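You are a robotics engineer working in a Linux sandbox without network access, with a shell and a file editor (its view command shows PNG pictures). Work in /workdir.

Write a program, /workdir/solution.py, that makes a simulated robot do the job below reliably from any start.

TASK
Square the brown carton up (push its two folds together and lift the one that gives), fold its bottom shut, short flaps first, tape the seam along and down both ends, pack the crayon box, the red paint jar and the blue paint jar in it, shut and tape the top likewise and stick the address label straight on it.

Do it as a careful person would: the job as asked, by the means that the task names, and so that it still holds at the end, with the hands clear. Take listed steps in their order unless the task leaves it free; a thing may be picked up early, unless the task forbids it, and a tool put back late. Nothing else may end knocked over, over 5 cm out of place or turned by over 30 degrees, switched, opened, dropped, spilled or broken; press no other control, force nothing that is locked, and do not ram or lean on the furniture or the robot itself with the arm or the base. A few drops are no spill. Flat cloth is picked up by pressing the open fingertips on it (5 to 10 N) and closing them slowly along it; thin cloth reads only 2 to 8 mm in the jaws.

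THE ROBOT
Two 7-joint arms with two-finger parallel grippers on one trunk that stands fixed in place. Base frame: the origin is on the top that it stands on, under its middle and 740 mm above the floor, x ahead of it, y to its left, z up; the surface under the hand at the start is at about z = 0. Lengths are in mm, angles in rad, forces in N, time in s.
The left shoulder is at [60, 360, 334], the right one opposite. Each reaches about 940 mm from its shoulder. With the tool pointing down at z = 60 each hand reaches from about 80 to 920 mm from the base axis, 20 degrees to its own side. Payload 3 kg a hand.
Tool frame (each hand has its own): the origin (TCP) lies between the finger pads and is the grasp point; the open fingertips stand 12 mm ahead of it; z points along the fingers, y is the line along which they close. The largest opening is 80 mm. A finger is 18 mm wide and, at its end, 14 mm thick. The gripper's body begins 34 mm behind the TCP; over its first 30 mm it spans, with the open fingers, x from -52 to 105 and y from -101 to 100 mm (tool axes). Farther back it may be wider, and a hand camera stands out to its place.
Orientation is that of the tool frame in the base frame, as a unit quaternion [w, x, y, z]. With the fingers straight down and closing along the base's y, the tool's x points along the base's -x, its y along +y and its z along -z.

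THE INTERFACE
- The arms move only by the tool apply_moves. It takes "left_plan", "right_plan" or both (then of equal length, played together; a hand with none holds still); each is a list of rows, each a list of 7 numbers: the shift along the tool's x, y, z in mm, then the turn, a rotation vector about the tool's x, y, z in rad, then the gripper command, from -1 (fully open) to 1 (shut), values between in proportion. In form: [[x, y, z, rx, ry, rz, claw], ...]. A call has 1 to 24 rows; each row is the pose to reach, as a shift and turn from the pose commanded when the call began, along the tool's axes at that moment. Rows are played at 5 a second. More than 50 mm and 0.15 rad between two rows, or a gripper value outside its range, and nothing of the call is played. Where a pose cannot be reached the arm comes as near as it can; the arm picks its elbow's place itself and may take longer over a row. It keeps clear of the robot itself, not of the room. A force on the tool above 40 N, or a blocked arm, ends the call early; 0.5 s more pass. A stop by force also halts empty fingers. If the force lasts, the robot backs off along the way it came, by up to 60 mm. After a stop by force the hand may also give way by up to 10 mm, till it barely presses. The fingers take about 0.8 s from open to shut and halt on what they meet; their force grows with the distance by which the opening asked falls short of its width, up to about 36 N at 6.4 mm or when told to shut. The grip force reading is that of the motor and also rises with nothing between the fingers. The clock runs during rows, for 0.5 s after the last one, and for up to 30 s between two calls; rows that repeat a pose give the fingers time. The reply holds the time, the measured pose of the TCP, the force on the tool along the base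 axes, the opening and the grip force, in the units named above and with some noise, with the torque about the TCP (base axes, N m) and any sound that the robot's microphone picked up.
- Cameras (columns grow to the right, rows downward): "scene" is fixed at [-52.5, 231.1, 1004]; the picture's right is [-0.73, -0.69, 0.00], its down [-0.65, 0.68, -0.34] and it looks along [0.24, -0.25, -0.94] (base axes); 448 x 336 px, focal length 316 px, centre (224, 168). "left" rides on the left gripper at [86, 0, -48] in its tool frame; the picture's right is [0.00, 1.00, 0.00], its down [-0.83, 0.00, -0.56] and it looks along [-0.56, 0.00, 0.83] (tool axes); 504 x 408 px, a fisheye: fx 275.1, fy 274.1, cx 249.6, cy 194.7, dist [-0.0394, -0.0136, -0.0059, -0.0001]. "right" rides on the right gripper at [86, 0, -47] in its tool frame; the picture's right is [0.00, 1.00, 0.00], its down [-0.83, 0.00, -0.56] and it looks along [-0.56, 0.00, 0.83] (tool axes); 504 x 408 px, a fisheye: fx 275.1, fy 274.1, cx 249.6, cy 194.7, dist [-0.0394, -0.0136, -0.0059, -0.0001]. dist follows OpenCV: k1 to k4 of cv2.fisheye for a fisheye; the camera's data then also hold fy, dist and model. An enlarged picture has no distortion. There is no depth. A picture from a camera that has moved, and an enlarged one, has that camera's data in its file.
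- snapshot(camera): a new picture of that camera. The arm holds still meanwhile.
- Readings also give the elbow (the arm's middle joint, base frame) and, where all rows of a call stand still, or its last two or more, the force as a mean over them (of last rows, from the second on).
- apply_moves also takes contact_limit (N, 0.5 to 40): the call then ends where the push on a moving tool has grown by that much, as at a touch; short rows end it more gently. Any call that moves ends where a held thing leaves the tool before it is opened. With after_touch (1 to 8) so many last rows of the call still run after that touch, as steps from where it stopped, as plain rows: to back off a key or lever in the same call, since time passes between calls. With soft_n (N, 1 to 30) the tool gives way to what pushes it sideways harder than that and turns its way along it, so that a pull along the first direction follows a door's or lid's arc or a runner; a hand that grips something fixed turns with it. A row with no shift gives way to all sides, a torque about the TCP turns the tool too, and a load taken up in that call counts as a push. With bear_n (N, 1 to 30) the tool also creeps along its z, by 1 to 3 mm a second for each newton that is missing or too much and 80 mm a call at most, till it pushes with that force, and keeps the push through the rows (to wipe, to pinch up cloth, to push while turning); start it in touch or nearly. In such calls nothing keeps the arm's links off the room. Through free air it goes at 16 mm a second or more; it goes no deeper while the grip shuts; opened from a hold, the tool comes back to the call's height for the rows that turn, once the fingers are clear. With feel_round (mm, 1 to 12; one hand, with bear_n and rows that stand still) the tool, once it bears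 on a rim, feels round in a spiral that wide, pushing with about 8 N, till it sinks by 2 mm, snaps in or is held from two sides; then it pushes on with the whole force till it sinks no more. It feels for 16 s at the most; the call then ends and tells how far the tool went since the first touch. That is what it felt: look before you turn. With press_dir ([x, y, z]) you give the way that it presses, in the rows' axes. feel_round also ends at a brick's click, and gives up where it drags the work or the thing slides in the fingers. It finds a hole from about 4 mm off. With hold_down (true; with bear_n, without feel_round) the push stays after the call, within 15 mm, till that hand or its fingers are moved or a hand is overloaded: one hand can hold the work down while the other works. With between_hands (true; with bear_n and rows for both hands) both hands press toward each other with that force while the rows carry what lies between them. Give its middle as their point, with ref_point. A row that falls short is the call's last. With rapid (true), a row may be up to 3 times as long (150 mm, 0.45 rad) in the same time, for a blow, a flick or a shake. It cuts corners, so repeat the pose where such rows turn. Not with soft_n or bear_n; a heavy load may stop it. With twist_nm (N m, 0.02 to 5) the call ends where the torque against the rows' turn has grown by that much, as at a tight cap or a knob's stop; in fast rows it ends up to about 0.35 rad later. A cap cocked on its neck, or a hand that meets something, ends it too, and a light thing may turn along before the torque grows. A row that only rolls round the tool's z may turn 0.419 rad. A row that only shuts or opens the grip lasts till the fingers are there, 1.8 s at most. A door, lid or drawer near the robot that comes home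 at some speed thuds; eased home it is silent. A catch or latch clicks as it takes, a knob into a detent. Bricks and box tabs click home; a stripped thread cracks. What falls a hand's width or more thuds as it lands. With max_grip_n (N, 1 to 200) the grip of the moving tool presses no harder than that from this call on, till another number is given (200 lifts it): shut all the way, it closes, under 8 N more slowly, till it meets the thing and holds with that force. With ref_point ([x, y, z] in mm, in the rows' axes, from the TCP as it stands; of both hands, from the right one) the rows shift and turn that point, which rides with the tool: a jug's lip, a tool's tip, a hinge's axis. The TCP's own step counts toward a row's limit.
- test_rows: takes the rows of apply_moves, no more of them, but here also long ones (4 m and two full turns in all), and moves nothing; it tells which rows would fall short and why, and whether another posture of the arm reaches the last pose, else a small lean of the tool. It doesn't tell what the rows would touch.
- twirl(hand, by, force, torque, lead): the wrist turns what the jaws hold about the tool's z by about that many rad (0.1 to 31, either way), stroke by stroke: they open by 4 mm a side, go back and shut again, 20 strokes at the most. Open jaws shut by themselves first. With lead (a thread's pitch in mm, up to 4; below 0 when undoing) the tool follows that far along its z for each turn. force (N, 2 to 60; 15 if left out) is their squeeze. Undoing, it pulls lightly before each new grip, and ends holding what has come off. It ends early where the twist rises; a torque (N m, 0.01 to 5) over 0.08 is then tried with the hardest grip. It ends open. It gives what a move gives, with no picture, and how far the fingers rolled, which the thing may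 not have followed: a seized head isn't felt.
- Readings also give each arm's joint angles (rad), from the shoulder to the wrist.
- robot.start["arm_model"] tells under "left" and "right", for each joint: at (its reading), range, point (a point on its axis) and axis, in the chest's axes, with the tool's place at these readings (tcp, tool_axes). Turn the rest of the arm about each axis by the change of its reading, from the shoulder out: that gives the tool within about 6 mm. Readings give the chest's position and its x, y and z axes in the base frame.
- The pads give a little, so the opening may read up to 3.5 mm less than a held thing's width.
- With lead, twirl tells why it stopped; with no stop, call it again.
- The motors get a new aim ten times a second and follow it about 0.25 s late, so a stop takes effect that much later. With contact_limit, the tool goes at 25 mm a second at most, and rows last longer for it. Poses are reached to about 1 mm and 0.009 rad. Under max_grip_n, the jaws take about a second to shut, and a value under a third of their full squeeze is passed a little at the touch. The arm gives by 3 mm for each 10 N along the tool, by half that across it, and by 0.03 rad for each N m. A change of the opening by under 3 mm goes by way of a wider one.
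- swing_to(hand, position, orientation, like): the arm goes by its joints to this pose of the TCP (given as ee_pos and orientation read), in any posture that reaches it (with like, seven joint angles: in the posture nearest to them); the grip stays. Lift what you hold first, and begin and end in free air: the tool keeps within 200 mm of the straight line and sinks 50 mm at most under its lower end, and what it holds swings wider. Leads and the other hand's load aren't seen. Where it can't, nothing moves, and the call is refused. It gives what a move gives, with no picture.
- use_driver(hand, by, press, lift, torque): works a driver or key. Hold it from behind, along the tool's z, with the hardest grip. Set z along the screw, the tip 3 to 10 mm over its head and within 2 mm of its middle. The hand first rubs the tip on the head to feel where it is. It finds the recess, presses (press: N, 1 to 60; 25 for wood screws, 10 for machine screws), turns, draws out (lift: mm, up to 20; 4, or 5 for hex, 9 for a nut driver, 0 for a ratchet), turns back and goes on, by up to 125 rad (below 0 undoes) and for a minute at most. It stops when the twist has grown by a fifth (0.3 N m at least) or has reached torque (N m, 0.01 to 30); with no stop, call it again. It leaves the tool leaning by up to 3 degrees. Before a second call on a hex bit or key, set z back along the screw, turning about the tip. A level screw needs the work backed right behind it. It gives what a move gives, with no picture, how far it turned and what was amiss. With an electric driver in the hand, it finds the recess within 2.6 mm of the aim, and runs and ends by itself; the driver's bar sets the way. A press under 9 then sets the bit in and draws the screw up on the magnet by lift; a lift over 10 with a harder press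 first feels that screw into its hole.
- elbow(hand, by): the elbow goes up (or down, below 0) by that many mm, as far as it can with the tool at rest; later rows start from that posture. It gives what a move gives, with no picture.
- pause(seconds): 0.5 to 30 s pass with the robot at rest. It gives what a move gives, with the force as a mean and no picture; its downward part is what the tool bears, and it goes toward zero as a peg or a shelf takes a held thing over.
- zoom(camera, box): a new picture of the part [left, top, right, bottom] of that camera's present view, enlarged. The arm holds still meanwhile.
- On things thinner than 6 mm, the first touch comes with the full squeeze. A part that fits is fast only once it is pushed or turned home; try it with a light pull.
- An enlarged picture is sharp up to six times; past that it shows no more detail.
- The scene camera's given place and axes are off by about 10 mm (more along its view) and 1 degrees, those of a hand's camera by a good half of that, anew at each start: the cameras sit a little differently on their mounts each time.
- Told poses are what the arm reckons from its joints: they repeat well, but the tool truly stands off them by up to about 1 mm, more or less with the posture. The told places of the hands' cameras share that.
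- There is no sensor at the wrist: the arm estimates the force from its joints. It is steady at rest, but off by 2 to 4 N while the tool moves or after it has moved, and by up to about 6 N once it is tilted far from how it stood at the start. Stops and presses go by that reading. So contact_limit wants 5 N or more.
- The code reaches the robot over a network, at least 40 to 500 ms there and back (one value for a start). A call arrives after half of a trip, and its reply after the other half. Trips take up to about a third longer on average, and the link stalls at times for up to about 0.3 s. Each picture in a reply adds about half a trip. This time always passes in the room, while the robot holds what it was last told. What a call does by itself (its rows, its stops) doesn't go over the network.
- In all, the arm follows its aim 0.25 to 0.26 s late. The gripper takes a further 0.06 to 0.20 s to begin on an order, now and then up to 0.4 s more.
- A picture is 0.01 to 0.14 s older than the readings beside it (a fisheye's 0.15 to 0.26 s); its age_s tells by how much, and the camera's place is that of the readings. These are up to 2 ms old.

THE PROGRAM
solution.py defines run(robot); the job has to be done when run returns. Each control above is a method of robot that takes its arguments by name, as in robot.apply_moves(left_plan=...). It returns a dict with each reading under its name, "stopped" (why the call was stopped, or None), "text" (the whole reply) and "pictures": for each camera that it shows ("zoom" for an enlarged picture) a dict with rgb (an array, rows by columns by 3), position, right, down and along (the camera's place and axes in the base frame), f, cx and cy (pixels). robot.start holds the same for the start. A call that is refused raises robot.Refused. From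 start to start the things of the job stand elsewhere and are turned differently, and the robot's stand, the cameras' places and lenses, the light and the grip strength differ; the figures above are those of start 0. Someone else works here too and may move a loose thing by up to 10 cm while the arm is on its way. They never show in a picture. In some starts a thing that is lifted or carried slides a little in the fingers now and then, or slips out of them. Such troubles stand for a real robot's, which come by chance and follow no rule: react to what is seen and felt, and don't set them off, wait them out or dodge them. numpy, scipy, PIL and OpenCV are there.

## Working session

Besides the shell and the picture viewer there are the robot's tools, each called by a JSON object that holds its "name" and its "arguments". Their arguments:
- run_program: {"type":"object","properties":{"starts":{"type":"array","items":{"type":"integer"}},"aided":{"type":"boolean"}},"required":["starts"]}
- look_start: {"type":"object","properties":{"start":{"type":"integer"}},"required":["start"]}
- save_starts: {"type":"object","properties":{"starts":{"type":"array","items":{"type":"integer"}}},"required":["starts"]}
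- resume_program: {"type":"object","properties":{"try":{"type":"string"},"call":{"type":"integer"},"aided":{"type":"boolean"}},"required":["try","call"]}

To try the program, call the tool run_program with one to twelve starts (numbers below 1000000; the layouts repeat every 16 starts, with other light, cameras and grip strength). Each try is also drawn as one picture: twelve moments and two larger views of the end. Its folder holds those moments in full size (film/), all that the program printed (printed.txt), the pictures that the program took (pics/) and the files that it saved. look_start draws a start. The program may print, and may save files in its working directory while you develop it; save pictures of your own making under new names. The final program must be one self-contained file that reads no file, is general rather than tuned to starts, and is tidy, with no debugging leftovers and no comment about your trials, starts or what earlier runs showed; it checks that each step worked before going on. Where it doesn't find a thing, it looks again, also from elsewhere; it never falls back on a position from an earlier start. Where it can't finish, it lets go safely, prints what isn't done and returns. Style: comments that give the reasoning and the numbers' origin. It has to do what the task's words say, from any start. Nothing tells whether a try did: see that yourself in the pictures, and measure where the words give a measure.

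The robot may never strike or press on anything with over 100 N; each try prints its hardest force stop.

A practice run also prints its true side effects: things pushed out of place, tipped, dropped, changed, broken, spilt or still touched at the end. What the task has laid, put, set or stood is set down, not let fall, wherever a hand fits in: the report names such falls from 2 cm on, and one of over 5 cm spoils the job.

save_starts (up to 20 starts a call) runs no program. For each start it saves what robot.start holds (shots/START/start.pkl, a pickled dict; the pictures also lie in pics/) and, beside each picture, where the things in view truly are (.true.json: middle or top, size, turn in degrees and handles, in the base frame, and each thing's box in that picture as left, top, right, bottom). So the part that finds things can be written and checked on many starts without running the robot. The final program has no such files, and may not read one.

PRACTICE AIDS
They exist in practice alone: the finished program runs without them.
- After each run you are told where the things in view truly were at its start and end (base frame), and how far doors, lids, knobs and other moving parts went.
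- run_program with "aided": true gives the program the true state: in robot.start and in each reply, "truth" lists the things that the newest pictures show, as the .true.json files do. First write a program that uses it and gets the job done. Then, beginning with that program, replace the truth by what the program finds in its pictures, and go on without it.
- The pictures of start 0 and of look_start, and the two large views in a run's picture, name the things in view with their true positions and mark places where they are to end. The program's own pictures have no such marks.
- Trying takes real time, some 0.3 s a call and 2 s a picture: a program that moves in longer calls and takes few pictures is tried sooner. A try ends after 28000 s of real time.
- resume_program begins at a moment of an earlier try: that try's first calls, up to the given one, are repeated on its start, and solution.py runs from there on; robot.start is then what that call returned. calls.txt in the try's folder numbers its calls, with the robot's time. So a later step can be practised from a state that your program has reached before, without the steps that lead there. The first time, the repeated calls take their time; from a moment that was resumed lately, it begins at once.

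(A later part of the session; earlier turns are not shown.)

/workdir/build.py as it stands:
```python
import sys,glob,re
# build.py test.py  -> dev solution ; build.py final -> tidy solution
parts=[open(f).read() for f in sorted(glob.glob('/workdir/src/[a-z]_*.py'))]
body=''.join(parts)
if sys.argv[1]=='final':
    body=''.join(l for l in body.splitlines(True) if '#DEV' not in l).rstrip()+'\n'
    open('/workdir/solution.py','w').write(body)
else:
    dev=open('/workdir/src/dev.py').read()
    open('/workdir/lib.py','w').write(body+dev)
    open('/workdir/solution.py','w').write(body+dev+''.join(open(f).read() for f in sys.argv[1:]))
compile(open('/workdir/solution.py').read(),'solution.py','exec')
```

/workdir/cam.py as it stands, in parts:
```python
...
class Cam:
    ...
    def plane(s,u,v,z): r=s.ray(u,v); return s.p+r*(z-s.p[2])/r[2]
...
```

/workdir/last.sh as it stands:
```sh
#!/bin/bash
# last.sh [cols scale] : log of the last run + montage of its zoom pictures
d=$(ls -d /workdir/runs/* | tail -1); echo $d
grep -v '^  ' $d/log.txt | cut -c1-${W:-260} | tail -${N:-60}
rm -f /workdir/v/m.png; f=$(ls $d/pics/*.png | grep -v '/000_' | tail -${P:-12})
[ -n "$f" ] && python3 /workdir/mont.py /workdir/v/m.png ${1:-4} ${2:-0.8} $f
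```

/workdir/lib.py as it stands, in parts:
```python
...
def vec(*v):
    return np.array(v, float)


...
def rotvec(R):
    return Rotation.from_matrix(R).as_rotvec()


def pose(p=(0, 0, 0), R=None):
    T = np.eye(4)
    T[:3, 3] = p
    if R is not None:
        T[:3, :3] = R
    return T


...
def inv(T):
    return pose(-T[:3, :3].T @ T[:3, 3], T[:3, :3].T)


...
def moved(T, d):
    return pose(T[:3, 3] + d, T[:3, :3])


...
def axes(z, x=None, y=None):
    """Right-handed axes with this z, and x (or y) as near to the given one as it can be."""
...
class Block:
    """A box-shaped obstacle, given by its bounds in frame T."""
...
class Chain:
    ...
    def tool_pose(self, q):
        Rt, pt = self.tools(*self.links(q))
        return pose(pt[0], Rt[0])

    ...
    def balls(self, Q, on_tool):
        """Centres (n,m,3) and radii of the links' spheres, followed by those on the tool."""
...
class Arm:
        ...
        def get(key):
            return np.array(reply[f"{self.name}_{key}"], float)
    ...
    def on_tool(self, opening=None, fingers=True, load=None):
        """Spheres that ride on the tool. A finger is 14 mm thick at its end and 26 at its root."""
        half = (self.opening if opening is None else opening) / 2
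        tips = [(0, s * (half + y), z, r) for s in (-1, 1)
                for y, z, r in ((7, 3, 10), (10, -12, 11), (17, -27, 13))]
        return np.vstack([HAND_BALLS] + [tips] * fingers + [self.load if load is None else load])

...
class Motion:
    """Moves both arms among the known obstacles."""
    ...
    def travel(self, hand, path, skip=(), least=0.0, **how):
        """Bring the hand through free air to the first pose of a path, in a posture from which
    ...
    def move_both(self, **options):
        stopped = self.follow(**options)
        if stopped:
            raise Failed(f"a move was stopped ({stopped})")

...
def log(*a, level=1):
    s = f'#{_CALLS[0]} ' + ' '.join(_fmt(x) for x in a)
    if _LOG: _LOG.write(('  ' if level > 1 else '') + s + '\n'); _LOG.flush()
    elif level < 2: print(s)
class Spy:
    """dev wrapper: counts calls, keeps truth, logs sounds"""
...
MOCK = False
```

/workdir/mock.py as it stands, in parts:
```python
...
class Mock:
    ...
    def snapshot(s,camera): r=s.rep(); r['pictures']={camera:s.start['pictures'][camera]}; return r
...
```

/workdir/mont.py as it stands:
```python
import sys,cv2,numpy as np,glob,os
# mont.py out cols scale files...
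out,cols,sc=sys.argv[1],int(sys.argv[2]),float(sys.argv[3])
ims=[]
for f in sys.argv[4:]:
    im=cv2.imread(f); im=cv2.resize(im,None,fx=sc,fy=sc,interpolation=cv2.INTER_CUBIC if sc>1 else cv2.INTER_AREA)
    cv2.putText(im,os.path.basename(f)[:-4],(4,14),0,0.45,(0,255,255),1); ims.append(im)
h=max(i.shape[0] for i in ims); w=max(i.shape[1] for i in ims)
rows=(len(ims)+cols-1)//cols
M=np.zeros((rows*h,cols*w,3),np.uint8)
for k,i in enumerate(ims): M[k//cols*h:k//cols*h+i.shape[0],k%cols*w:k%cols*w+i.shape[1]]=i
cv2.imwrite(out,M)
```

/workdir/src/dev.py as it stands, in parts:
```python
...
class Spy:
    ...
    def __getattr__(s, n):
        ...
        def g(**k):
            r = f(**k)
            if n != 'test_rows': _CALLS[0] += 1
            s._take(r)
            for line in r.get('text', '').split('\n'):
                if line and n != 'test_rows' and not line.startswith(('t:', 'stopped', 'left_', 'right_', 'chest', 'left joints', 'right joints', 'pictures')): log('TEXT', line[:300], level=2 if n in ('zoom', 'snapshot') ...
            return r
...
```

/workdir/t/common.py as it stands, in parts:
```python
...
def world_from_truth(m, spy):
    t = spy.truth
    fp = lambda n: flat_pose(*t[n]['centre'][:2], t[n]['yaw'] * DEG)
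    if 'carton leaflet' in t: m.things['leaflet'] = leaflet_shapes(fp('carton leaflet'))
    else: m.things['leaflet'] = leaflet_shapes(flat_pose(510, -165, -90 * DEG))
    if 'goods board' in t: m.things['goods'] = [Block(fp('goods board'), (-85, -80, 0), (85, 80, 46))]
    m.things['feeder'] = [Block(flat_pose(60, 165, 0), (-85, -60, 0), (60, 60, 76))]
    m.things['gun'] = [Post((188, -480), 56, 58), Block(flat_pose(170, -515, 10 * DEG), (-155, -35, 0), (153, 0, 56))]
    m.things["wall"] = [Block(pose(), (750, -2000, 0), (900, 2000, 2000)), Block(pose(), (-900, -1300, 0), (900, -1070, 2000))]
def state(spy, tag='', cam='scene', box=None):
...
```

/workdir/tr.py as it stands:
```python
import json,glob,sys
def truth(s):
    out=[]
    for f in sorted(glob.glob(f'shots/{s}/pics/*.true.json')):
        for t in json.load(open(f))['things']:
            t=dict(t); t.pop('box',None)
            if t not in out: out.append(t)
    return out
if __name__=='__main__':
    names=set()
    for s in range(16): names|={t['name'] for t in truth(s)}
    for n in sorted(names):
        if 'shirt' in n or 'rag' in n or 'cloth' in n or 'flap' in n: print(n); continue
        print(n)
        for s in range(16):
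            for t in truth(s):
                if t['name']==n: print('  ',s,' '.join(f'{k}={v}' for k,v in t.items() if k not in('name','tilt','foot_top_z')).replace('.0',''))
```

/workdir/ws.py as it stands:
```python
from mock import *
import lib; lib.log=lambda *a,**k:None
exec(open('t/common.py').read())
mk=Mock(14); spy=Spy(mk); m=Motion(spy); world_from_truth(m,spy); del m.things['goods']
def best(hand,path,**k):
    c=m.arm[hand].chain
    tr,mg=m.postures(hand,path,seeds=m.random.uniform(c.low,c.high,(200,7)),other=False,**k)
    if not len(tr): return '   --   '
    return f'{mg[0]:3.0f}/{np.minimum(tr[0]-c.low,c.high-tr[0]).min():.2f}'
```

```bash
cd /workdir; sed -i "s/('t:', 'stopped', /('t:', 'stopped', 'stops so far', /" src/dev.py; grep -v -E '^  |stops so' runs/010_start14/log.txt | sed 's/back B.*left wall/wall/; s/red tape.*//' | cut -c1-150 | head -24; grep -E '^  #(2[5-9]|3[0-6]) rows' runs/010_start14/log.txt | cut -c1-100
```

```text
#6 leaflet width 2.80 [0.90 1.60 -0.90]
#8 [-1.60 1.70 -5.80] [-0.09 -0.25 0.18]
#15 rows left t 26.1 [156.2 -125.3 23.5] err [0.20 -0.30 11.5] 0.00 F [0.50 -0.80 0.10] w 80.1 q [1.22 0.49 0.13 2.37 -0.19 0.29 -1.62] stopped in row
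#17 None [554.7 -128.3 22.6] [-2.60 0.50 9.60]
#20 STATE dragged wall=2
#24 TEXT the right wrist leant on something, up to 100 N
#24 swing right [615.3 -778.8 456.9] q [-0.45 0.53 -0.21 1.02 -0.10 1.61 -1.93] off 0.07 stopped (right hand): the arm was blocked
#24 travel right [503.4 -427.0 70.6] margins [31.4 31.4 31.4]
#25 TEXT the right wrist leant on something, up to 7 N
#34 TEST (3.50 6 9 15) (3.50 6.15 9.50 11.4 15.6 18.1) 2.44 22.3
#35 STATE  wall=8 right B=-0 right T=0
#43 TEST (1.50 0 5 10) (1.85 5.80 8.15 11.4 16.1 19.6) 1.01 17.4
#44 STATE  wall=2 
#52 TEST (3.50 6 4 -12) (1.90 5.95 9.25 13.0 15.5 19.7) 2.32 15.4
#53 STATE  wall=7 right B=-0 right T=0
#61 TEST (3.50 6 7 15) (4.95 7.00 10.1 12.4 16.3 19.8) 2.34 20.1
#62 STATE  wall=7 right B=-0 right T=0
#70 TEST (5 8 10.5 15) (-0.95 -0.35 0.45 0.45 0.60 -0.35) 4.26 21.9
#71 STATE  wall=2 
#79 TEST (1.50 -8 4 -12) (-1.90 -1.30 -0.85 -1.15 0.15 -0.60) 0.77 15.2
#80 STATE  wall=2 
#88 TEST (1.50 0 9 20) (-1.85 -2.05 -2.45 -2.80 -3.10 -1.65) -0.00 19.7
#89 STATE  wall=2 
#97 TEST (3.50 6 5 10) (-0.85 0.40 -0.15 0.15 0.75 0.70) 2.04 15.9
  #28 rows left t 52.6 [509.5 -56.1 14.0] err [-0.42 -0.33 -0.89] 0.00 F [0.60 1.30 -0.80] w 40.0 q 
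  #28 rows right t 52.6 [503.3 -417.7 18.8] err [-0.30 0.16 0.15] 0.00 F [-1.00 1.20 0.50] w 39.8 q 
  #29 rows left t 54.1 [509.9 -57.2 14.0] err [0.01 0.57 -0.89] 0.00 F [0.40 4.00 -0.60] w 40.0 q [0
  #29 rows right t 54.1 [504.2 -417.8 31.4] err [0.56 -1.94 0.75] 0.00 F [-1.00 -3.10 0.50] w 39.8 q
  #30 rows left t 55.0 [510.4 -57.5 14.0] err [0.54 1.77 -0.89] 0.00 F [0.80 7.30 -1.00] w 40.0 q [0
  #30 rows right t 55.0 [503.7 -417.9 30.9] err [0.04 -3.54 0.25] 0.00 F [-0.50 -5.10 0.50] w 39.8 q
  #31 rows left t 55.9 [511.1 -57.6 13.9] err [1.26 3.17 -0.99] 0.00 F [0.80 9.80 -0.80] w 40.0 q [0
  #31 rows right t 55.9 [504.4 -417.7 31.3] err [0.71 -4.83 0.65] 0.01 F [-0.50 -9.30 1.70] w 39.8 q
  #32 rows left t 56.8 [510.9 -57.7 13.9] err [1.09 4.57 -0.99] 0.01 F [0.90 11.4 0.10] w 40.0 q [0.
  #32 rows right t 56.8 [504.3 -416.9 31.2] err [0.58 -5.53 0.55] 0.01 F [0.30 -11.6 3.20] w 39.8 q 
  #33 rows left t 57.7 [511.1 -58.0 13.9] err [1.32 5.77 -0.99] 0.01 F [-0.10 16.2 1.10] w 40.0 q [0
  #33 rows right t 57.7 [504.1 -417.0 31.6] err [0.36 -7.13 0.95] 0.01 F [-0.10 -15.1 3.20] w 39.8 q
  #34 rows left t 58.6 [511.6 -58.2 13.9] err [1.84 7.07 -0.99] 0.01 F [0.10 18.5 1.40] w 40.0 q [0.
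  #34 rows right t 58.6 [504.9 -417.1 32.1] err [1.13 -8.73 1.45] 0.01 F [-0.50 -17.9 3.70] w 39.8 q
  #36 rows left t 60.8 [510.1 -50.6 14.6] err [0.07 -0.83 -0.29] 0.00 F [-0.40 -0.30 -1.20] w 40.0 q
  #36 rows right t 60.8 [503.6 -425.1 18.1] err [0.10 -1.24 -0.55] 0.00 F [-0.20 -0.10 2.10] w 39.8 
```

```bash
cd /workdir; grep -E '#(10|11|23|24|25|26) (swing|rows)' runs/010_start14/log.txt | cut -c1-190;  python3 - <<'E'
from ws import *
from cam import *
a=m.arm['right']
P,r=a.chain.balls(vec(-0.45,0.53,-0.21,1.02,-0.10,1.61,-1.93),a.on_tool())
print(np.c_[P[0],r][11:21]); print((P[0,:,0]+r).max(),(P[0,:,1]-r).min())
c=Cam('runs/003_start0/pics/003_right.png'); k=2016/1932
print(c.plane(40*k,205*k,0),c.plane(430*k,200*k,0))
c=Cam('start0/pics/000_left.png'); print(c.plane(250,234,0))
c=Cam('shots/9/pics/000_left.png'); cv2.imwrite('v/m.png',np.hstack([c.im,Cam('shots/9/pics/000_right.png').im,cv2.resize(cv2.imread('runs/010_start14/film/'+sorted(os.listdir('runs/010_start14/film'))[4]),(544,408))])); print(c.p)
E
```

```text
  #10 rows right t 17.7 [548.6 -820.4 254.1] err [0.08 -0.40 -0.47] 0.01 F [-1.40 0.40 1.40] w 49.8 q [-0.53 0.74 -0.21 1.17 -0.16 1.62 -2.26] None
  #11 rows right t 18.8 [571.8 -820.0 299.4] err [0.19 0.00 0.48] 0.00 F [-2.30 -0.10 1.70] w 49.8 q [-0.53 0.83 -0.21 0.89 -0.15 1.80 -2.28] None
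  #23 swing left [510.2 -47.7 51.8] q [0.80 0.62 -0.06 1.98 0.07 0.54 -0.90] off 0.03 None
#24 swing right [615.3 -778.8 456.9] q [-0.45 0.53 -0.21 1.02 -0.10 1.61 -1.93] off 0.07 stopped (right hand): the arm was blocked
  #25 swing right [619.6 -708.8 333.2] q [-0.33 0.33 -0.26 1.65 0.11 1.14 -0.53] off 0.02 None
  #26 swing right [673.6 -477.3 264.8] q [-0.11 0.25 -0.12 1.95 0.28 0.86 -0.06] off 0.02 None
[[ 321.95 -510.23  650.18   58.  ]
 [ 370.47 -545.49  652.     58.  ]
 [ 410.9  -574.88  653.51   58.  ]
 [ 491.34 -566.78  644.11   42.  ]
 [ 558.41 -585.27  640.98   40.  ]
 [ 619.05 -629.34  643.25   52.  ]
 [ 578.41 -684.52  657.53   56.  ]
 [ 638.71 -750.6   622.57   48.  ]
 [ 643.82 -744.23  661.73   48.  ]
 [ 648.29 -738.65  695.99   48.  ]]
725.5205680886787 -872.6381786392075
[ 728.1  -799.29    0.  ] [708.52 400.42   0.  ]
[717.91 209.21   0.  ]
[590.6 104.6 305.4]
```

View /workdir/v/m.png

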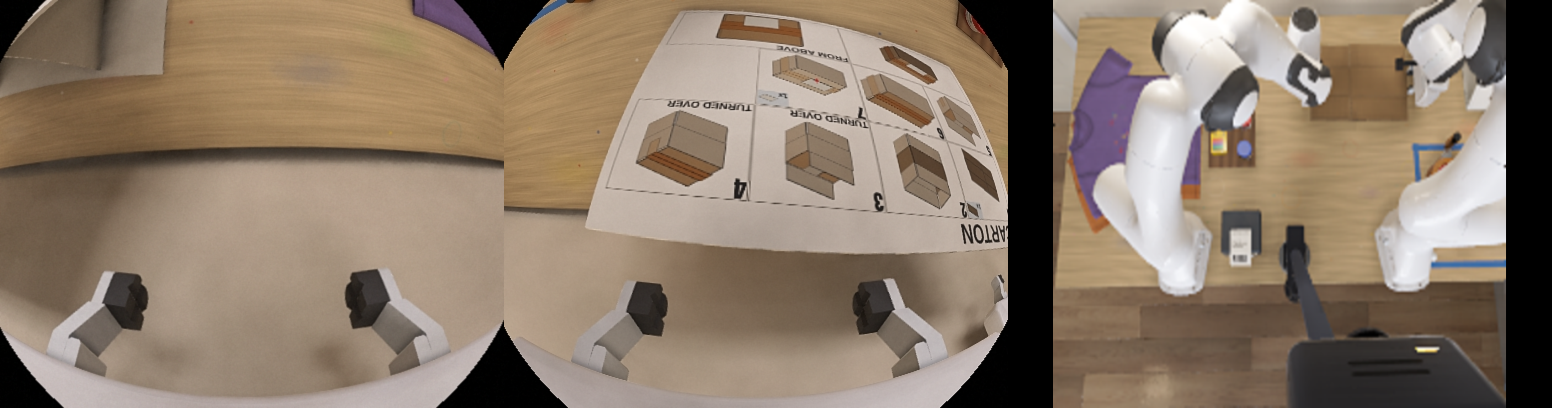

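```bash
cd /workdir; cat >> t/common.py <<'E'
CAMT = pose((86,0,-48), Rotation.from_matrix(np.array([[0,1,0],[-0.827,0,-0.562],[-0.562,0,0.827]]).T).as_matrix())
def campose(pos, target, right):
    return pose(pos, axes(vec(*target)-vec(*pos), x=right)) @ inv(CAMT)
E
sed -i 's/(750, -2000, 0)/(722, -2000, 0)/' t/common.py
cat > t/e3.py <<'E'
def run(robot):
    spy = Spy(robot); m = Motion(spy); world_from_truth(m, spy)
    L, R = m.arm['left'], m.arm['right']
    m.move_both(left=[moved(L.aim, vec(-50,0,80))], right=[moved(R.aim, vec(-50,0,80))])
    for h,p,t in (('right',(330,-600,560),(720,-600,640)),('right',(300,-720,450),(720,-760,560)),('left',(330,0,560),(720,-50,640))):
        m.travel(h,[campose(p,t,-Y)]); spy.snapshot(camera=h)
E
python3 build.py t/common.py t/e3.py; python3 mock.py 14 2>&1 | cut -c1-150 | tail -4;  python3 mock.py 9 2>&1 | cut -c1-150 | tail -4
```

```text
mock ok 11.8 s 11 calls
mock ok 11.8 s 11 calls
```

{"name": "run_program", "arguments": {"starts": [14], "aided": true}}

```text
start 14: the program crashed; ended at 6 s after 9 calls; force stops 0; side effects: none; picture: runs/011_start14/film.png
truly, at the start (base frame, mm): crayon box middle [337.0, 247.0, 17.0], turned -176.0 degrees; brown carton inside top [68.0, -165.0, 74.0], turned -90.0 degrees; paint jar middle [384.0, 161.0, 26.0], turned -179.0 degrees; paint jar middle [294.0, 159.0, 26.0], turned -179.0 degrees; address label middle [22.0, 165.0, 75.0], turned -90.0 degrees; carton leaflet middle [510.0, -165.0, 133.0], turned -90.0 degrees; goods board middle [338.0, 205.0, 3.0], turned -179.0 degrees; purple painting shirt middle [370.0, 541.0, 6.0], its own corners (two of the hem, then the upper outer ends) [[203.0, 310.0, 8.0], [536.0, 310.0, 3.0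], [622.0, 655.0, 3.0], [118.0, 655.0, 8.0]], the middle of its top edge [370.0, 744.0, 6.0], 100% lying open; orange painting shirt middle [330.0, 541.0, 2.0], its own corners (two of the hem, then the upper outer ends) [[163.0, 310.0, 2.0], [497.0, 310.0, 2.0], [582.0, 656.0, 2.0], [78.0, 656.0, 3.0]], the middle of its top edge [330.0, 744.0, 2.0], 100% lying open
truly, at the end (base frame, mm): crayon box middle [337.0, 247.0, 17.0], turned -176.0 degrees; brown carton inside top [68.0, -165.0, 74.0], turned -90.0 degrees; paint jar middle [384.0, 161.0, 26.0], turned -179.0 degrees; paint jar middle [294.0, 159.0, 26.0], turned -179.0 degrees; address label middle [22.0, 165.0, 75.0], turned -90.0 degrees; table easel leaflet middle [624.0, -390.0, 893.0], turned -90.0 degrees; goods board middle [338.0, 205.0, 3.0], turned -179.0 degrees; purple painting shirt middle [370.0, 541.0, 6.0], its own corners (two of the hem, then the upper outer ends) [[203.0, 310.0, 8.0], [536.0, 310.0, 3.0], [622.0, 655.0, 3.0], [118.0, 655.0, 8.0]], the middle of its top edge [370.0, 744.0, 6.0], 100% lying open; orange painting shirt middle [330.0, 541.0, 2.0], its own corners (two of the hem, then the upper outer ends) [[163.0, 310.0, 2.0], [497.0, 310.0, 2.0], [582.0, 656.0, 2.0], [78.0, 656.0, 3.0]], the middle of its top edge [330.0, 744.0, 2.0], 100% lying open
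Traceback (most recent call last):
  File "solution.py", line 569, in run
    m.travel(h,[campose(p,t,-Y)]); spy.snapshot(camera=h)
    ~~~~~~~~^^^^^^^^^^^^^^^^^^^^^
  File "solution.py", line 420, in travel
    raise Failed(f"the {hand} hand found no way to {np.round(path[0][:3, 3])}")
<run_path>.Failed: the right hand found no way to [ 425. -600.  534.]
```

```bash
cd /workdir; ./last.sh 3 1.2
```

```text
/workdir/runs/011_start14
#3 refused right [0.33 -1.06 -1.12 2.75 2.14 1.11 0.04] it found no way there; nothing moved
#3 travel right [425.1 -600.0 534.4] margins [27.9 26.1 25.9]
#3 refused right [0.28 -0.98 -1.08 2.76 2.17 1.18 0.08] it found no way there; nothing moved
#3 travel right [425.1 -600.0 534.4] margins [27.9 26.0 24.1]
#3 refused right [0.14 -0.81 -0.97 2.78 2.24 1.33 0.18] it found no way there; nothing moved
#3 travel right [425.1 -600.0 534.4] margins [27.9 26.9 24.9]
#3 refused right [0.21 -0.89 -1.03 2.77 2.20 1.26 0.14] it found no way there; nothing moved
#3 travel right [425.1 -600.0 534.4] margins [27.9 25.8 24.1]
#3 refused right [-0.03 -0.67 -0.81 2.80 2.31 1.46 0.28] it found no way there; nothing moved
#3 travel right [425.1 -600.0 534.4] margins [30.9 28.6 27.9]
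#3 refused right [0.28 -0.98 -1.08 2.76 2.17 1.18 0.08] it found no way there; nothing moved
```

View /workdir/v/m.png

```text
The path /workdir/v/m.png does not exist. Please provide a valid path.
```

```bash
cd /workdir; cut -c1-170 runs/011_start14/log.txt | head -8; python3 - <<'E'
from ws import *
a=m.arm['right']
for q in ([0.33,-1.06,-1.12,2.75,2.14,1.11,0.04],[-0.03,-0.67,-0.81,2.80,2.31,1.46,0.28]):
    P,r=a.chain.balls(vec(*q),a.on_tool()); print(a.chain.tool_pose(q)[:3].T[2:],P[0,[9,17]])
E
python3 -c "
import cv2; cv2.imwrite('/workdir/v/m.png',cv2.imread('/workdir/runs/011_start14/film.png')[600:])"
```

```text
  #1 rows left t 1.40 [520.2 335.8 341.1] err [-0.20 0.20 0.00] 0.00 F [0.40 -0.40 -0.60] w 80.1 q [0.05 -0.27 0.00 2.34 0.00 1.07 0.05] None
  #1 rows right t 1.40 [540.4 -154.9 367.6] err [-0.10 -0.40 -0.20] 0.00 F [-0.40 0.80 1.10] w 80.1 q [0.30 -0.10 0.10 2.10 0.01 1.15 0.39] None
  #1 travel right [425.1 -600.0 534.4] margins [28.9 24.1 24.1]
  #2 swing right [518.7 -261.5 456.8] q [0.29 -0.42 -0.29 2.31 0.73 1.14 0.27] off 0.02 None
  #3 swing right [488.7 -410.0 554.0] q [0.30 -0.73 -0.70 2.53 1.44 1.14 0.15] off 0.02 None
#3 refused right [0.33 -1.06 -1.12 2.75 2.14 1.11 0.04] it found no way there; nothing moved
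#3 travel right [425.1 -600.0 534.4] margins [27.9 26.1 25.9]
#3 refused right [0.28 -0.98 -1.08 2.76 2.17 1.18 0.08] it found no way there; nothing moved
[[   0.7     0.      0.72]
 [ 424.26 -600.37  533.11]] [[-160.16 -513.92  519.83]
 [ 216.36 -606.79  446.69]]
[[   0.7     0.      0.71]
 [ 427.02 -597.35  530.87]] [[ -93.44 -415.19  617.03]
 [ 219.1  -583.77  445.35]]
```

View /workdir/v/m.png

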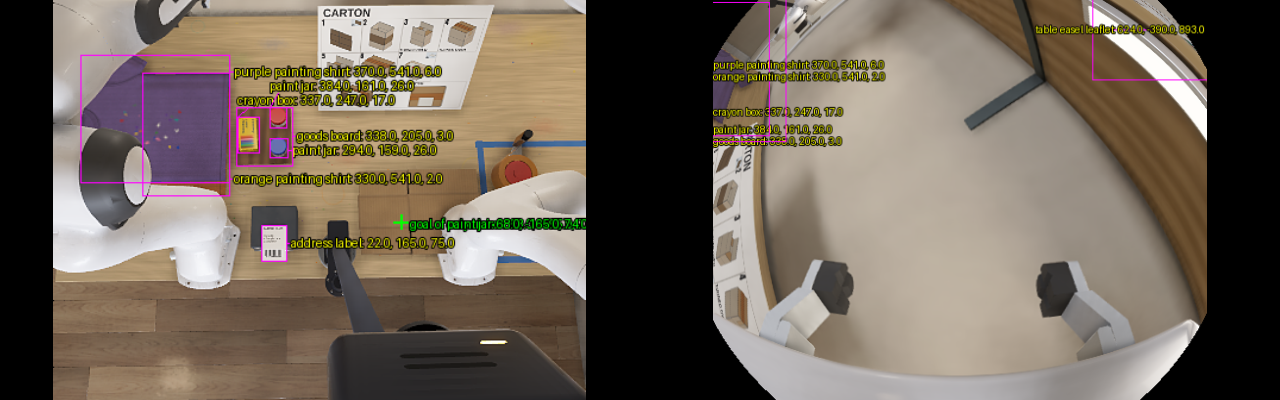

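```bash
cd /workdir; cat > t/e3.py <<'E'
def run(robot):
    spy = Spy(robot); m = Motion(spy); world_from_truth(m, spy)
    m.things['shelf']=[Block(pose(),(500,-1100,600),(800,200,1200))]
    L, R = m.arm['left'], m.arm['right']
    m.move_both(left=[moved(L.aim, vec(-50,0,80))], right=[moved(R.aim, vec(-130,0,60))])
    for h,p,t in (('right',(330,-400,480),(720,-450,560)),('right',(300,-720,450),(720,-760,520)),('left',(330,50,480),(720,-50,560))):
        m.travel(h,[campose(p,t,Y)]); spy.snapshot(camera=h)
    log(spy.truth.get('table easel leaflet'), list(spy.truth))
    if MOCK: return
    try: m.travel('right',[campose((330,-600,560),(720,-600,640),-Y)],least=-20,skip=('shelf',))
    except Failed:
        S=inv(R.aim)@campose((330,-600,560),(720,-600,640),-Y)
        r=spy.test_rows(right_plan=[[*S[:3,3].tolist(),*rotvec(S[:3,:3]).tolist(),-1]]); print(r)
E
python3 build.py t/common.py t/e3.py; python3 mock.py 14 2>&1 | cut -c1-150 | tail -4
```

```text
#11 None (crayon box brown carton inside paint jar address label carton leaflet goods board purple painting shirt orange painting shirt jars)
mock ok 12.0 s 11 calls
```

{"name": "run_program", "arguments": {"starts": [14], "aided": true}}

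```text
start 14: the program ran to its end; ended at 21 s after 13 calls; force stops 0; side effects: none; picture: runs/012_start14/film.png
truly, at the start (base frame, mm): crayon box middle [337.0, 247.0, 17.0], turned -176.0 degrees; brown carton inside top [68.0, -165.0, 74.0], turned -90.0 degrees; paint jar middle [384.0, 161.0, 26.0], turned -179.0 degrees; paint jar middle [294.0, 159.0, 26.0], turned -179.0 degrees; address label middle [22.0, 165.0, 75.0], turned -90.0 degrees; carton leaflet middle [510.0, -165.0, 133.0], turned -90.0 degrees; goods board middle [338.0, 205.0, 3.0], turned -179.0 degrees; purple painting shirt middle [370.0, 541.0, 6.0], its own corners (two of the hem, then the upper outer ends) [[203.0, 310.0, 8.0], [536.0, 310.0, 3.0], [622.0, 655.0, 3.0], [118.0, 655.0, 8.0]], the middle of its top edge [370.0, 744.0, 6.0], 100% lying open; orange painting shirt middle [330.0, 541.0, 2.0], its own corners (two of the hem, then the upper outer ends) [[163.0, 310.0, 2.0], [497.0, 310.0, 2.0], [582.0, 656.0, 2.0], [78.0, 656.0, 3.0]], the middle of its top edge [330.0, 744.0, 2.0], 100% lying open
truly, at the end (base frame, mm): crayon box middle [337.0, 247.0, 17.0], turned -176.0 degrees; brown carton inside top [68.0, -165.0, 74.0], turned -90.0 degrees; paint jar middle [384.0, 161.0, 26.0], turned -179.0 degrees; paint jar middle [294.0, 159.0, 26.0], turned -179.0 degrees; address label middle [22.0, 165.0, 75.0], turned -90.0 degrees; table easel leaflet middle [624.0, -390.0, 893.0], turned -90.0 degrees
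truly, parts that move: brown carton left top flap turns from 90 (shut) to 0 (open) degrees: 0 at the start, 0 to 0 on the way, 0 at the end; brown carton front top flap turns from 90 (shut) to 0 (open) degrees: 0 at the start, 0 to 0 on the way, 0 at the end
```

```bash
cd /workdir; W=600 N=4 ./last.sh 3 1.25; grep easel runs/012*/log.txt;  grep swing runs/012*/log.txt | tail -4
```

```text
/workdir/runs/012_start14
#10 None (crayon box brown carton inside paint jar address label carton leaflet goods board purple painting shirt orange painting shirt jars brown carton left top flap brown carton front top flap label feeder)
#11 swing right [405.2 -661.4 485.1] q [0.23 -1.08 -1.03 2.56 0.71 0.62 -0.61] off 0.30 None
#12 swing right [418.3 -603.4 509.0] q [0.14 -0.83 -1.05 2.62 1.56 1.16 -0.38] off 0.52 None
#12 travel right [425.1 -600.0 534.4] margins [28.6 27.9 30.7]
  #9 swing left [405.1 28.6 540.2] q [0.64 -0.66 0.15 2.50 -1.15 0.50 1.37] off 0.02 None
#11 swing right [405.2 -661.4 485.1] q [0.23 -1.08 -1.03 2.56 0.71 0.62 -0.61] off 0.30 None
#12 swing right [418.3 -603.4 509.0] q [0.14 -0.83 -1.05 2.62 1.56 1.16 -0.38] off 0.52 None
  #13 swing right [425.4 -600.5 533.9] q [0.30 -1.01 -1.10 2.75 2.16 1.15 0.07] off 0.02 None
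```

View /workdir/v/m.png

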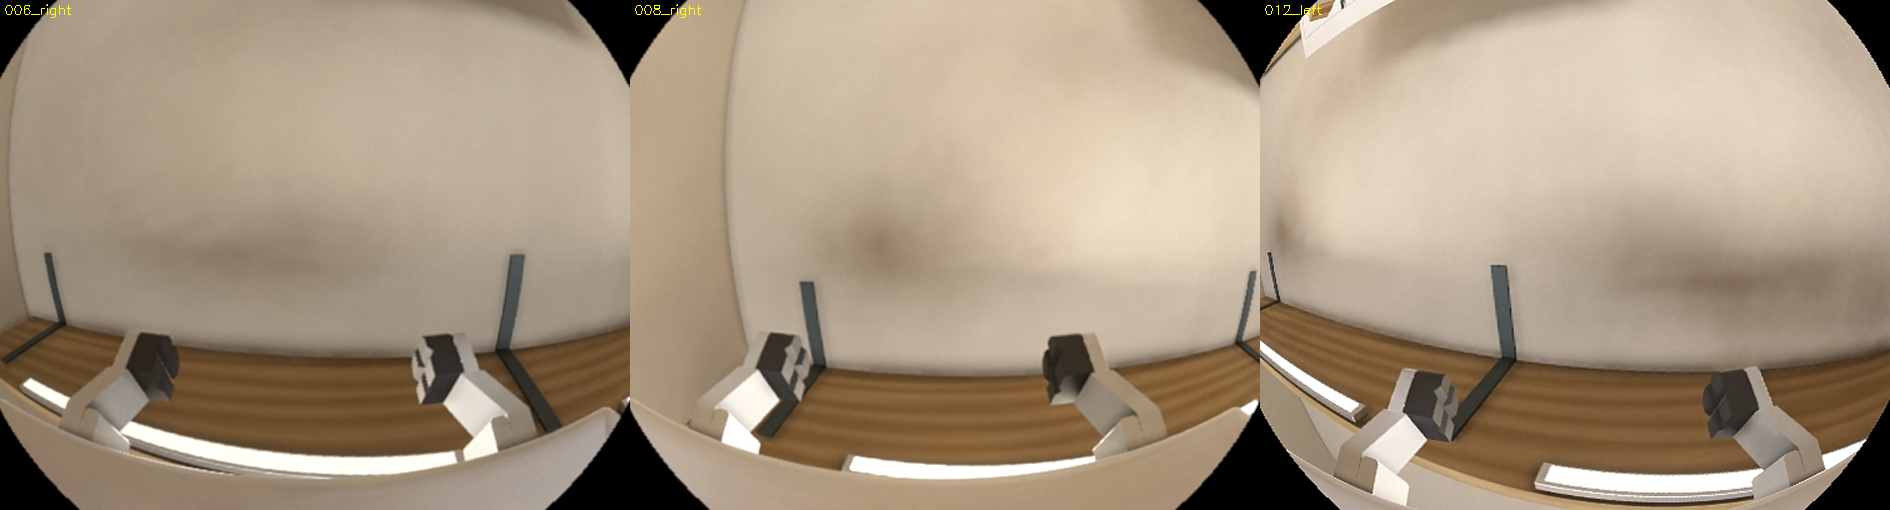

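```bash
cd /workdir && ls && wc -l src/*.py t/*.py
```

```text
build.py
cam.py
last.sh
lib.py
mock.py
mont.py
pics
runs
shots
solution.py
src
start0
t
tr.py
v
ws.py
  150 src/a_geom.py
   87 src/b_kin.py
   20 src/base0.py
  239 src/c_motion.py
   38 src/dev.py
   49 t/common.py
   39 t/e1.py
   28 t/e2.py
   13 t/e3.py
  663 total
```

```bash
cd /workdir && cat src/a_geom.py src/b_kin.py
```

```text
import itertools

import cv2
import numpy as np
from scipy.optimize import least_squares
from scipy.spatial.transform import Rotation

X, Y, Z = np.eye(3)
DEG = np.pi / 180
OTHER = {"left": "right", "right": "left"}


class Failed(Exception):
    """A step that could not be done; its text says which and why."""


# ------------------------------------------------------------------ geometry
# Poses are 4x4 matrices in the base frame, lengths mm, angles rad.

def vec(*v):
    return np.array(v, float)


def unit(v):
    v = np.asarray(v, float)
    return v / np.linalg.norm(v, axis=-1, keepdims=True)


def norm(v):
    return np.linalg.norm(v, axis=-1)


def wrap(a, period=2 * np.pi):
    return (a + period / 2) % period - period / 2


def turn(axis, angle):
    return Rotation.from_rotvec(np.asarray(axis, float) * angle).as_matrix()


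def rotvec(R):
    return Rotation.from_matrix(R).as_rotvec()


def pose(p=(0, 0, 0), R=None):
    T = np.eye(4)
    T[:3, 3] = p
    if R is not None:
        T[:3, :3] = R
    return T


def flat_pose(x, y, yaw, z=0.0):
    return pose((x, y, z), turn(Z, yaw))


def yaw_of(T):
    return np.arctan2(T[1, 0], T[0, 0])


def inv(T):
    return pose(-T[:3, :3].T @ T[:3, 3], T[:3, :3].T)


def at(T, p):
    """The point(s) p of frame T, in the base frame."""
    return np.asarray(p, float) @ T[:3, :3].T + T[:3, 3]


def moved(T, d):
    return pose(T[:3, 3] + d, T[:3, :3])


def about(point, axis, angle):
    """The rigid turn about a line."""
    R = turn(axis, angle)
    return pose(point - R @ point, R)


def axes(z, x=None, y=None):
    """Right-handed axes with this z, and x (or y) as near to the given one as it can be."""
    z = unit(z)
    if x is None:
        x = np.cross(y, z)
    y = unit(np.cross(z, x))
    return np.column_stack([np.cross(y, z), y, z])


def placed(R, local, world):
    """The pose with axes R whose point `local` lies at `world`."""
    return pose(np.asarray(world, float) - R @ np.asarray(local, float), R)


def between(A, B, s):
    w = rotvec(B[:3, :3] @ A[:3, :3].T)
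    return pose(A[:3, 3] + s * (B[:3, 3] - A[:3, 3]), turn(w, s) @ A[:3, :3])


def gap(A, B):
    """Distance and angle between two poses."""
    return norm(A[:3, 3] - B[:3, 3]), norm(rotvec(A[:3, :3].T @ B[:3, :3]))


def steps_between(A, B, mm, rad):
    d, a = gap(A, B)
    return max(1, int(np.ceil(max(d / mm, a / rad) - 1e-6)))


def densify(poses, mm, rad):
    out = [poses[0]]
    for A, B in zip(poses, poses[1:]):
        n = steps_between(A, B, mm, rad)
        out += [between(A, B, k / n) for k in range(1, n + 1)]
    return out


class Block:
    """A box-shaped obstacle, given by its bounds in frame T."""

    def __init__(self, T, low, high):
        low, high = vec(*low), vec(*high)
        self.R, self.centre, self.half = T[:3, :3], at(T, (low + high) / 2), (high - low) / 2

    def distance(self, p):
        d = np.abs((p - self.centre) @ self.R) - self.half
        return norm(np.maximum(d, 0)) + np.minimum(d.max(-1), 0)


class Post:
    """An upright cylinder that stands on the table."""

    def __init__(self, xy, radius, top):
        self.xy, self.radius, self.top = vec(*xy[:2]), radius, top

    def distance(self, p):
        d = np.stack([norm(p[..., :2] - self.xy) - self.radius, p[..., 2] - self.top], -1)
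        return norm(np.maximum(d, 0)) + np.minimum(d.max(-1), 0)


class Balls:
    """A set of spheres: an arm, as the other arm sees it."""

    def __init__(self, centres, radii):
        self.centres, self.radii = centres, radii

    def distance(self, p):
        d2 = (p ** 2).sum(-1)[..., None] - 2 * p @ self.centres.T + (self.centres ** 2).sum(-1)
        return (np.sqrt(np.maximum(d2, 0)) - self.radii).min(-1)


# ------------------------------------------------------------------ the arm's shape and joints

def hand_balls():
    """The gripper without its fingers as spheres (x, y, z, r) in the tool frame. The outer
    bounds are the stated ones; the parts within them were measured in pictures of the hand."""
    body = [(0, y, z, 21) for y in np.linspace(-81, 81, 9) for z in (-54, -78)]
    corners = [(x, y, -42, 9) for x in (-9, 9) for y in (-93, 93)]
    back_box = [(-37, y, z, 17) for y in (-6, 6) for z in (-58, -74)]
    camera = [(89, 0, -52, 19), (66, 0, -66, 10), (46, 0, -76, 12)]
    flange = [(0, 0, -92, 34), (0, 0, -135, 48)]
    plug_and_grip = [(0, y, -120, 24) for y in (-68, 68)]
    return np.array(body + corners + back_box + camera + flange + plug_and_grip, float)


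class Chain:
    """One arm's kinematics from robot.start["arm_model"]; works on many postures at once."""

    def __init__(self, model, chest):
        self.q0 = vec(*model["at"])
        self.low, self.high = np.array(model["range"]).T
        self.point = at(chest, model["point"])
        self.axis = unit(np.array(model["axis"]) @ chest[:3, :3].T)
        tool_axes = Rotation.from_matrix(np.array(model["tool_axes"]).T).as_matrix()
        self.tool = chest @ pose(model["tcp"], tool_axes)
        self.cross = np.array([np.cross(a, np.eye(3)).T for a in self.axis])
        self.shoulder = self.point[1]
        # Links as spheres: tubes of 60 mm radius, joint housings 65 mm to either side.
        p, a = self.point, self.axis
        fore = a[4] * np.sign(a[4] @ (p[4] - p[3]))
        back = -self.tool[:3, 2]
        balls = [(0, p[1] + s * a[1], 64) for s in (-65, 0, 65)]
        balls += [(0, p[1] - s * Z, 62) for s in (80, 150)]
        balls += [(1, p[1] + s * (p[2] - p[1]), 60) for s in (0.35, 0.55, 0.75)]
        balls += [(2, p[3] + s * a[3], 58) for s in (-55, 0, 55)]
        balls += [(4, p[4] - s * fore, 58) for s in (310, 250, 200)]
        balls += [(4, p[4] - s * fore + d * a[5], r) for s, d, r in ((140, 55, 42), (75, 80, 40), (0, 80, 52))]
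        balls += [(5, p[4] + 10 * a[5], 56)]
        balls += [(5, p[6] + s * back, 48) for s in (70, 110, 145)]
        self.link = np.array([b[0] for b in balls])
        self.centre = np.array([b[1] for b in balls])
        self.radius = np.array([b[2] for b in balls], float)

    def links(self, Q):
        """Turn (n,7,3,3) and shift (n,7,3) of each link from the model's posture."""
        d = np.atleast_2d(Q) - self.q0
        s, c = np.sin(d)[..., None, None], np.cos(d)[..., None, None]
        own = np.eye(3) + s * self.cross + (1 - c) * (self.cross @ self.cross)
        shift = self.point - (own @ self.point[..., None])[..., 0]
        R, t = own.copy(), shift.copy()
        for j in range(1, 7):
            R[:, j] = R[:, j - 1] @ own[:, j]
            t[:, j] = t[:, j - 1] + (R[:, j - 1] @ shift[:, j, :, None])[..., 0]
        return R, t

    def tools(self, R, t):
        return R[:, 6] @ self.tool[:3, :3], R[:, 6] @ self.tool[:3, 3] + t[:, 6]

    def tool_pose(self, q):
        Rt, pt = self.tools(*self.links(q))
        return pose(pt[0], Rt[0])

    def solve(self, Q, T, rounds):
        """Least joint change from each posture in Q to the pose T; also the error left, in mm
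        (a radian counts as 300 mm)."""
        Q = np.atleast_2d(Q).copy()
        for k in range(rounds + 1):
            R, t = self.links(Q)
            Rt, pt = self.tools(R, t)
            e = np.hstack([T[:3, 3] - pt, 300 * rotvec(T[:3, :3] @ Rt.transpose(0, 2, 1))])
            if k == rounds or np.abs(e).max() < 0.05:
                return Q, norm(e)
            a = (R @ self.axis[..., None])[..., 0]
            p = (R @ self.point[..., None])[..., 0] + t
            J = np.concatenate([np.cross(a, pt[:, None] - p), 300 * a], -1)
            step = (J @ np.linalg.solve(J.transpose(0, 2, 1) @ J + 25 * np.eye(6), e[..., None]))[..., 0]
            step *= np.minimum(1, 0.5 / (np.abs(step).max(1, keepdims=True) + 1e-9))
            Q = np.clip(Q + step, self.low, self.high)

    def balls(self, Q, on_tool):
        """Centres (n,m,3) and radii of the links' spheres, followed by those on the tool."""
        R, t = self.links(Q)
        Rt, pt = self.tools(R, t)
        arm = (R[:, self.link] @ self.centre[..., None])[..., 0] + t[:, self.link]
        hand = on_tool[:, :3] @ Rt.transpose(0, 2, 1) + pt[:, None]
        return np.concatenate([arm, hand], 1), np.concatenate([self.radius, on_tool[:, 3]])
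```

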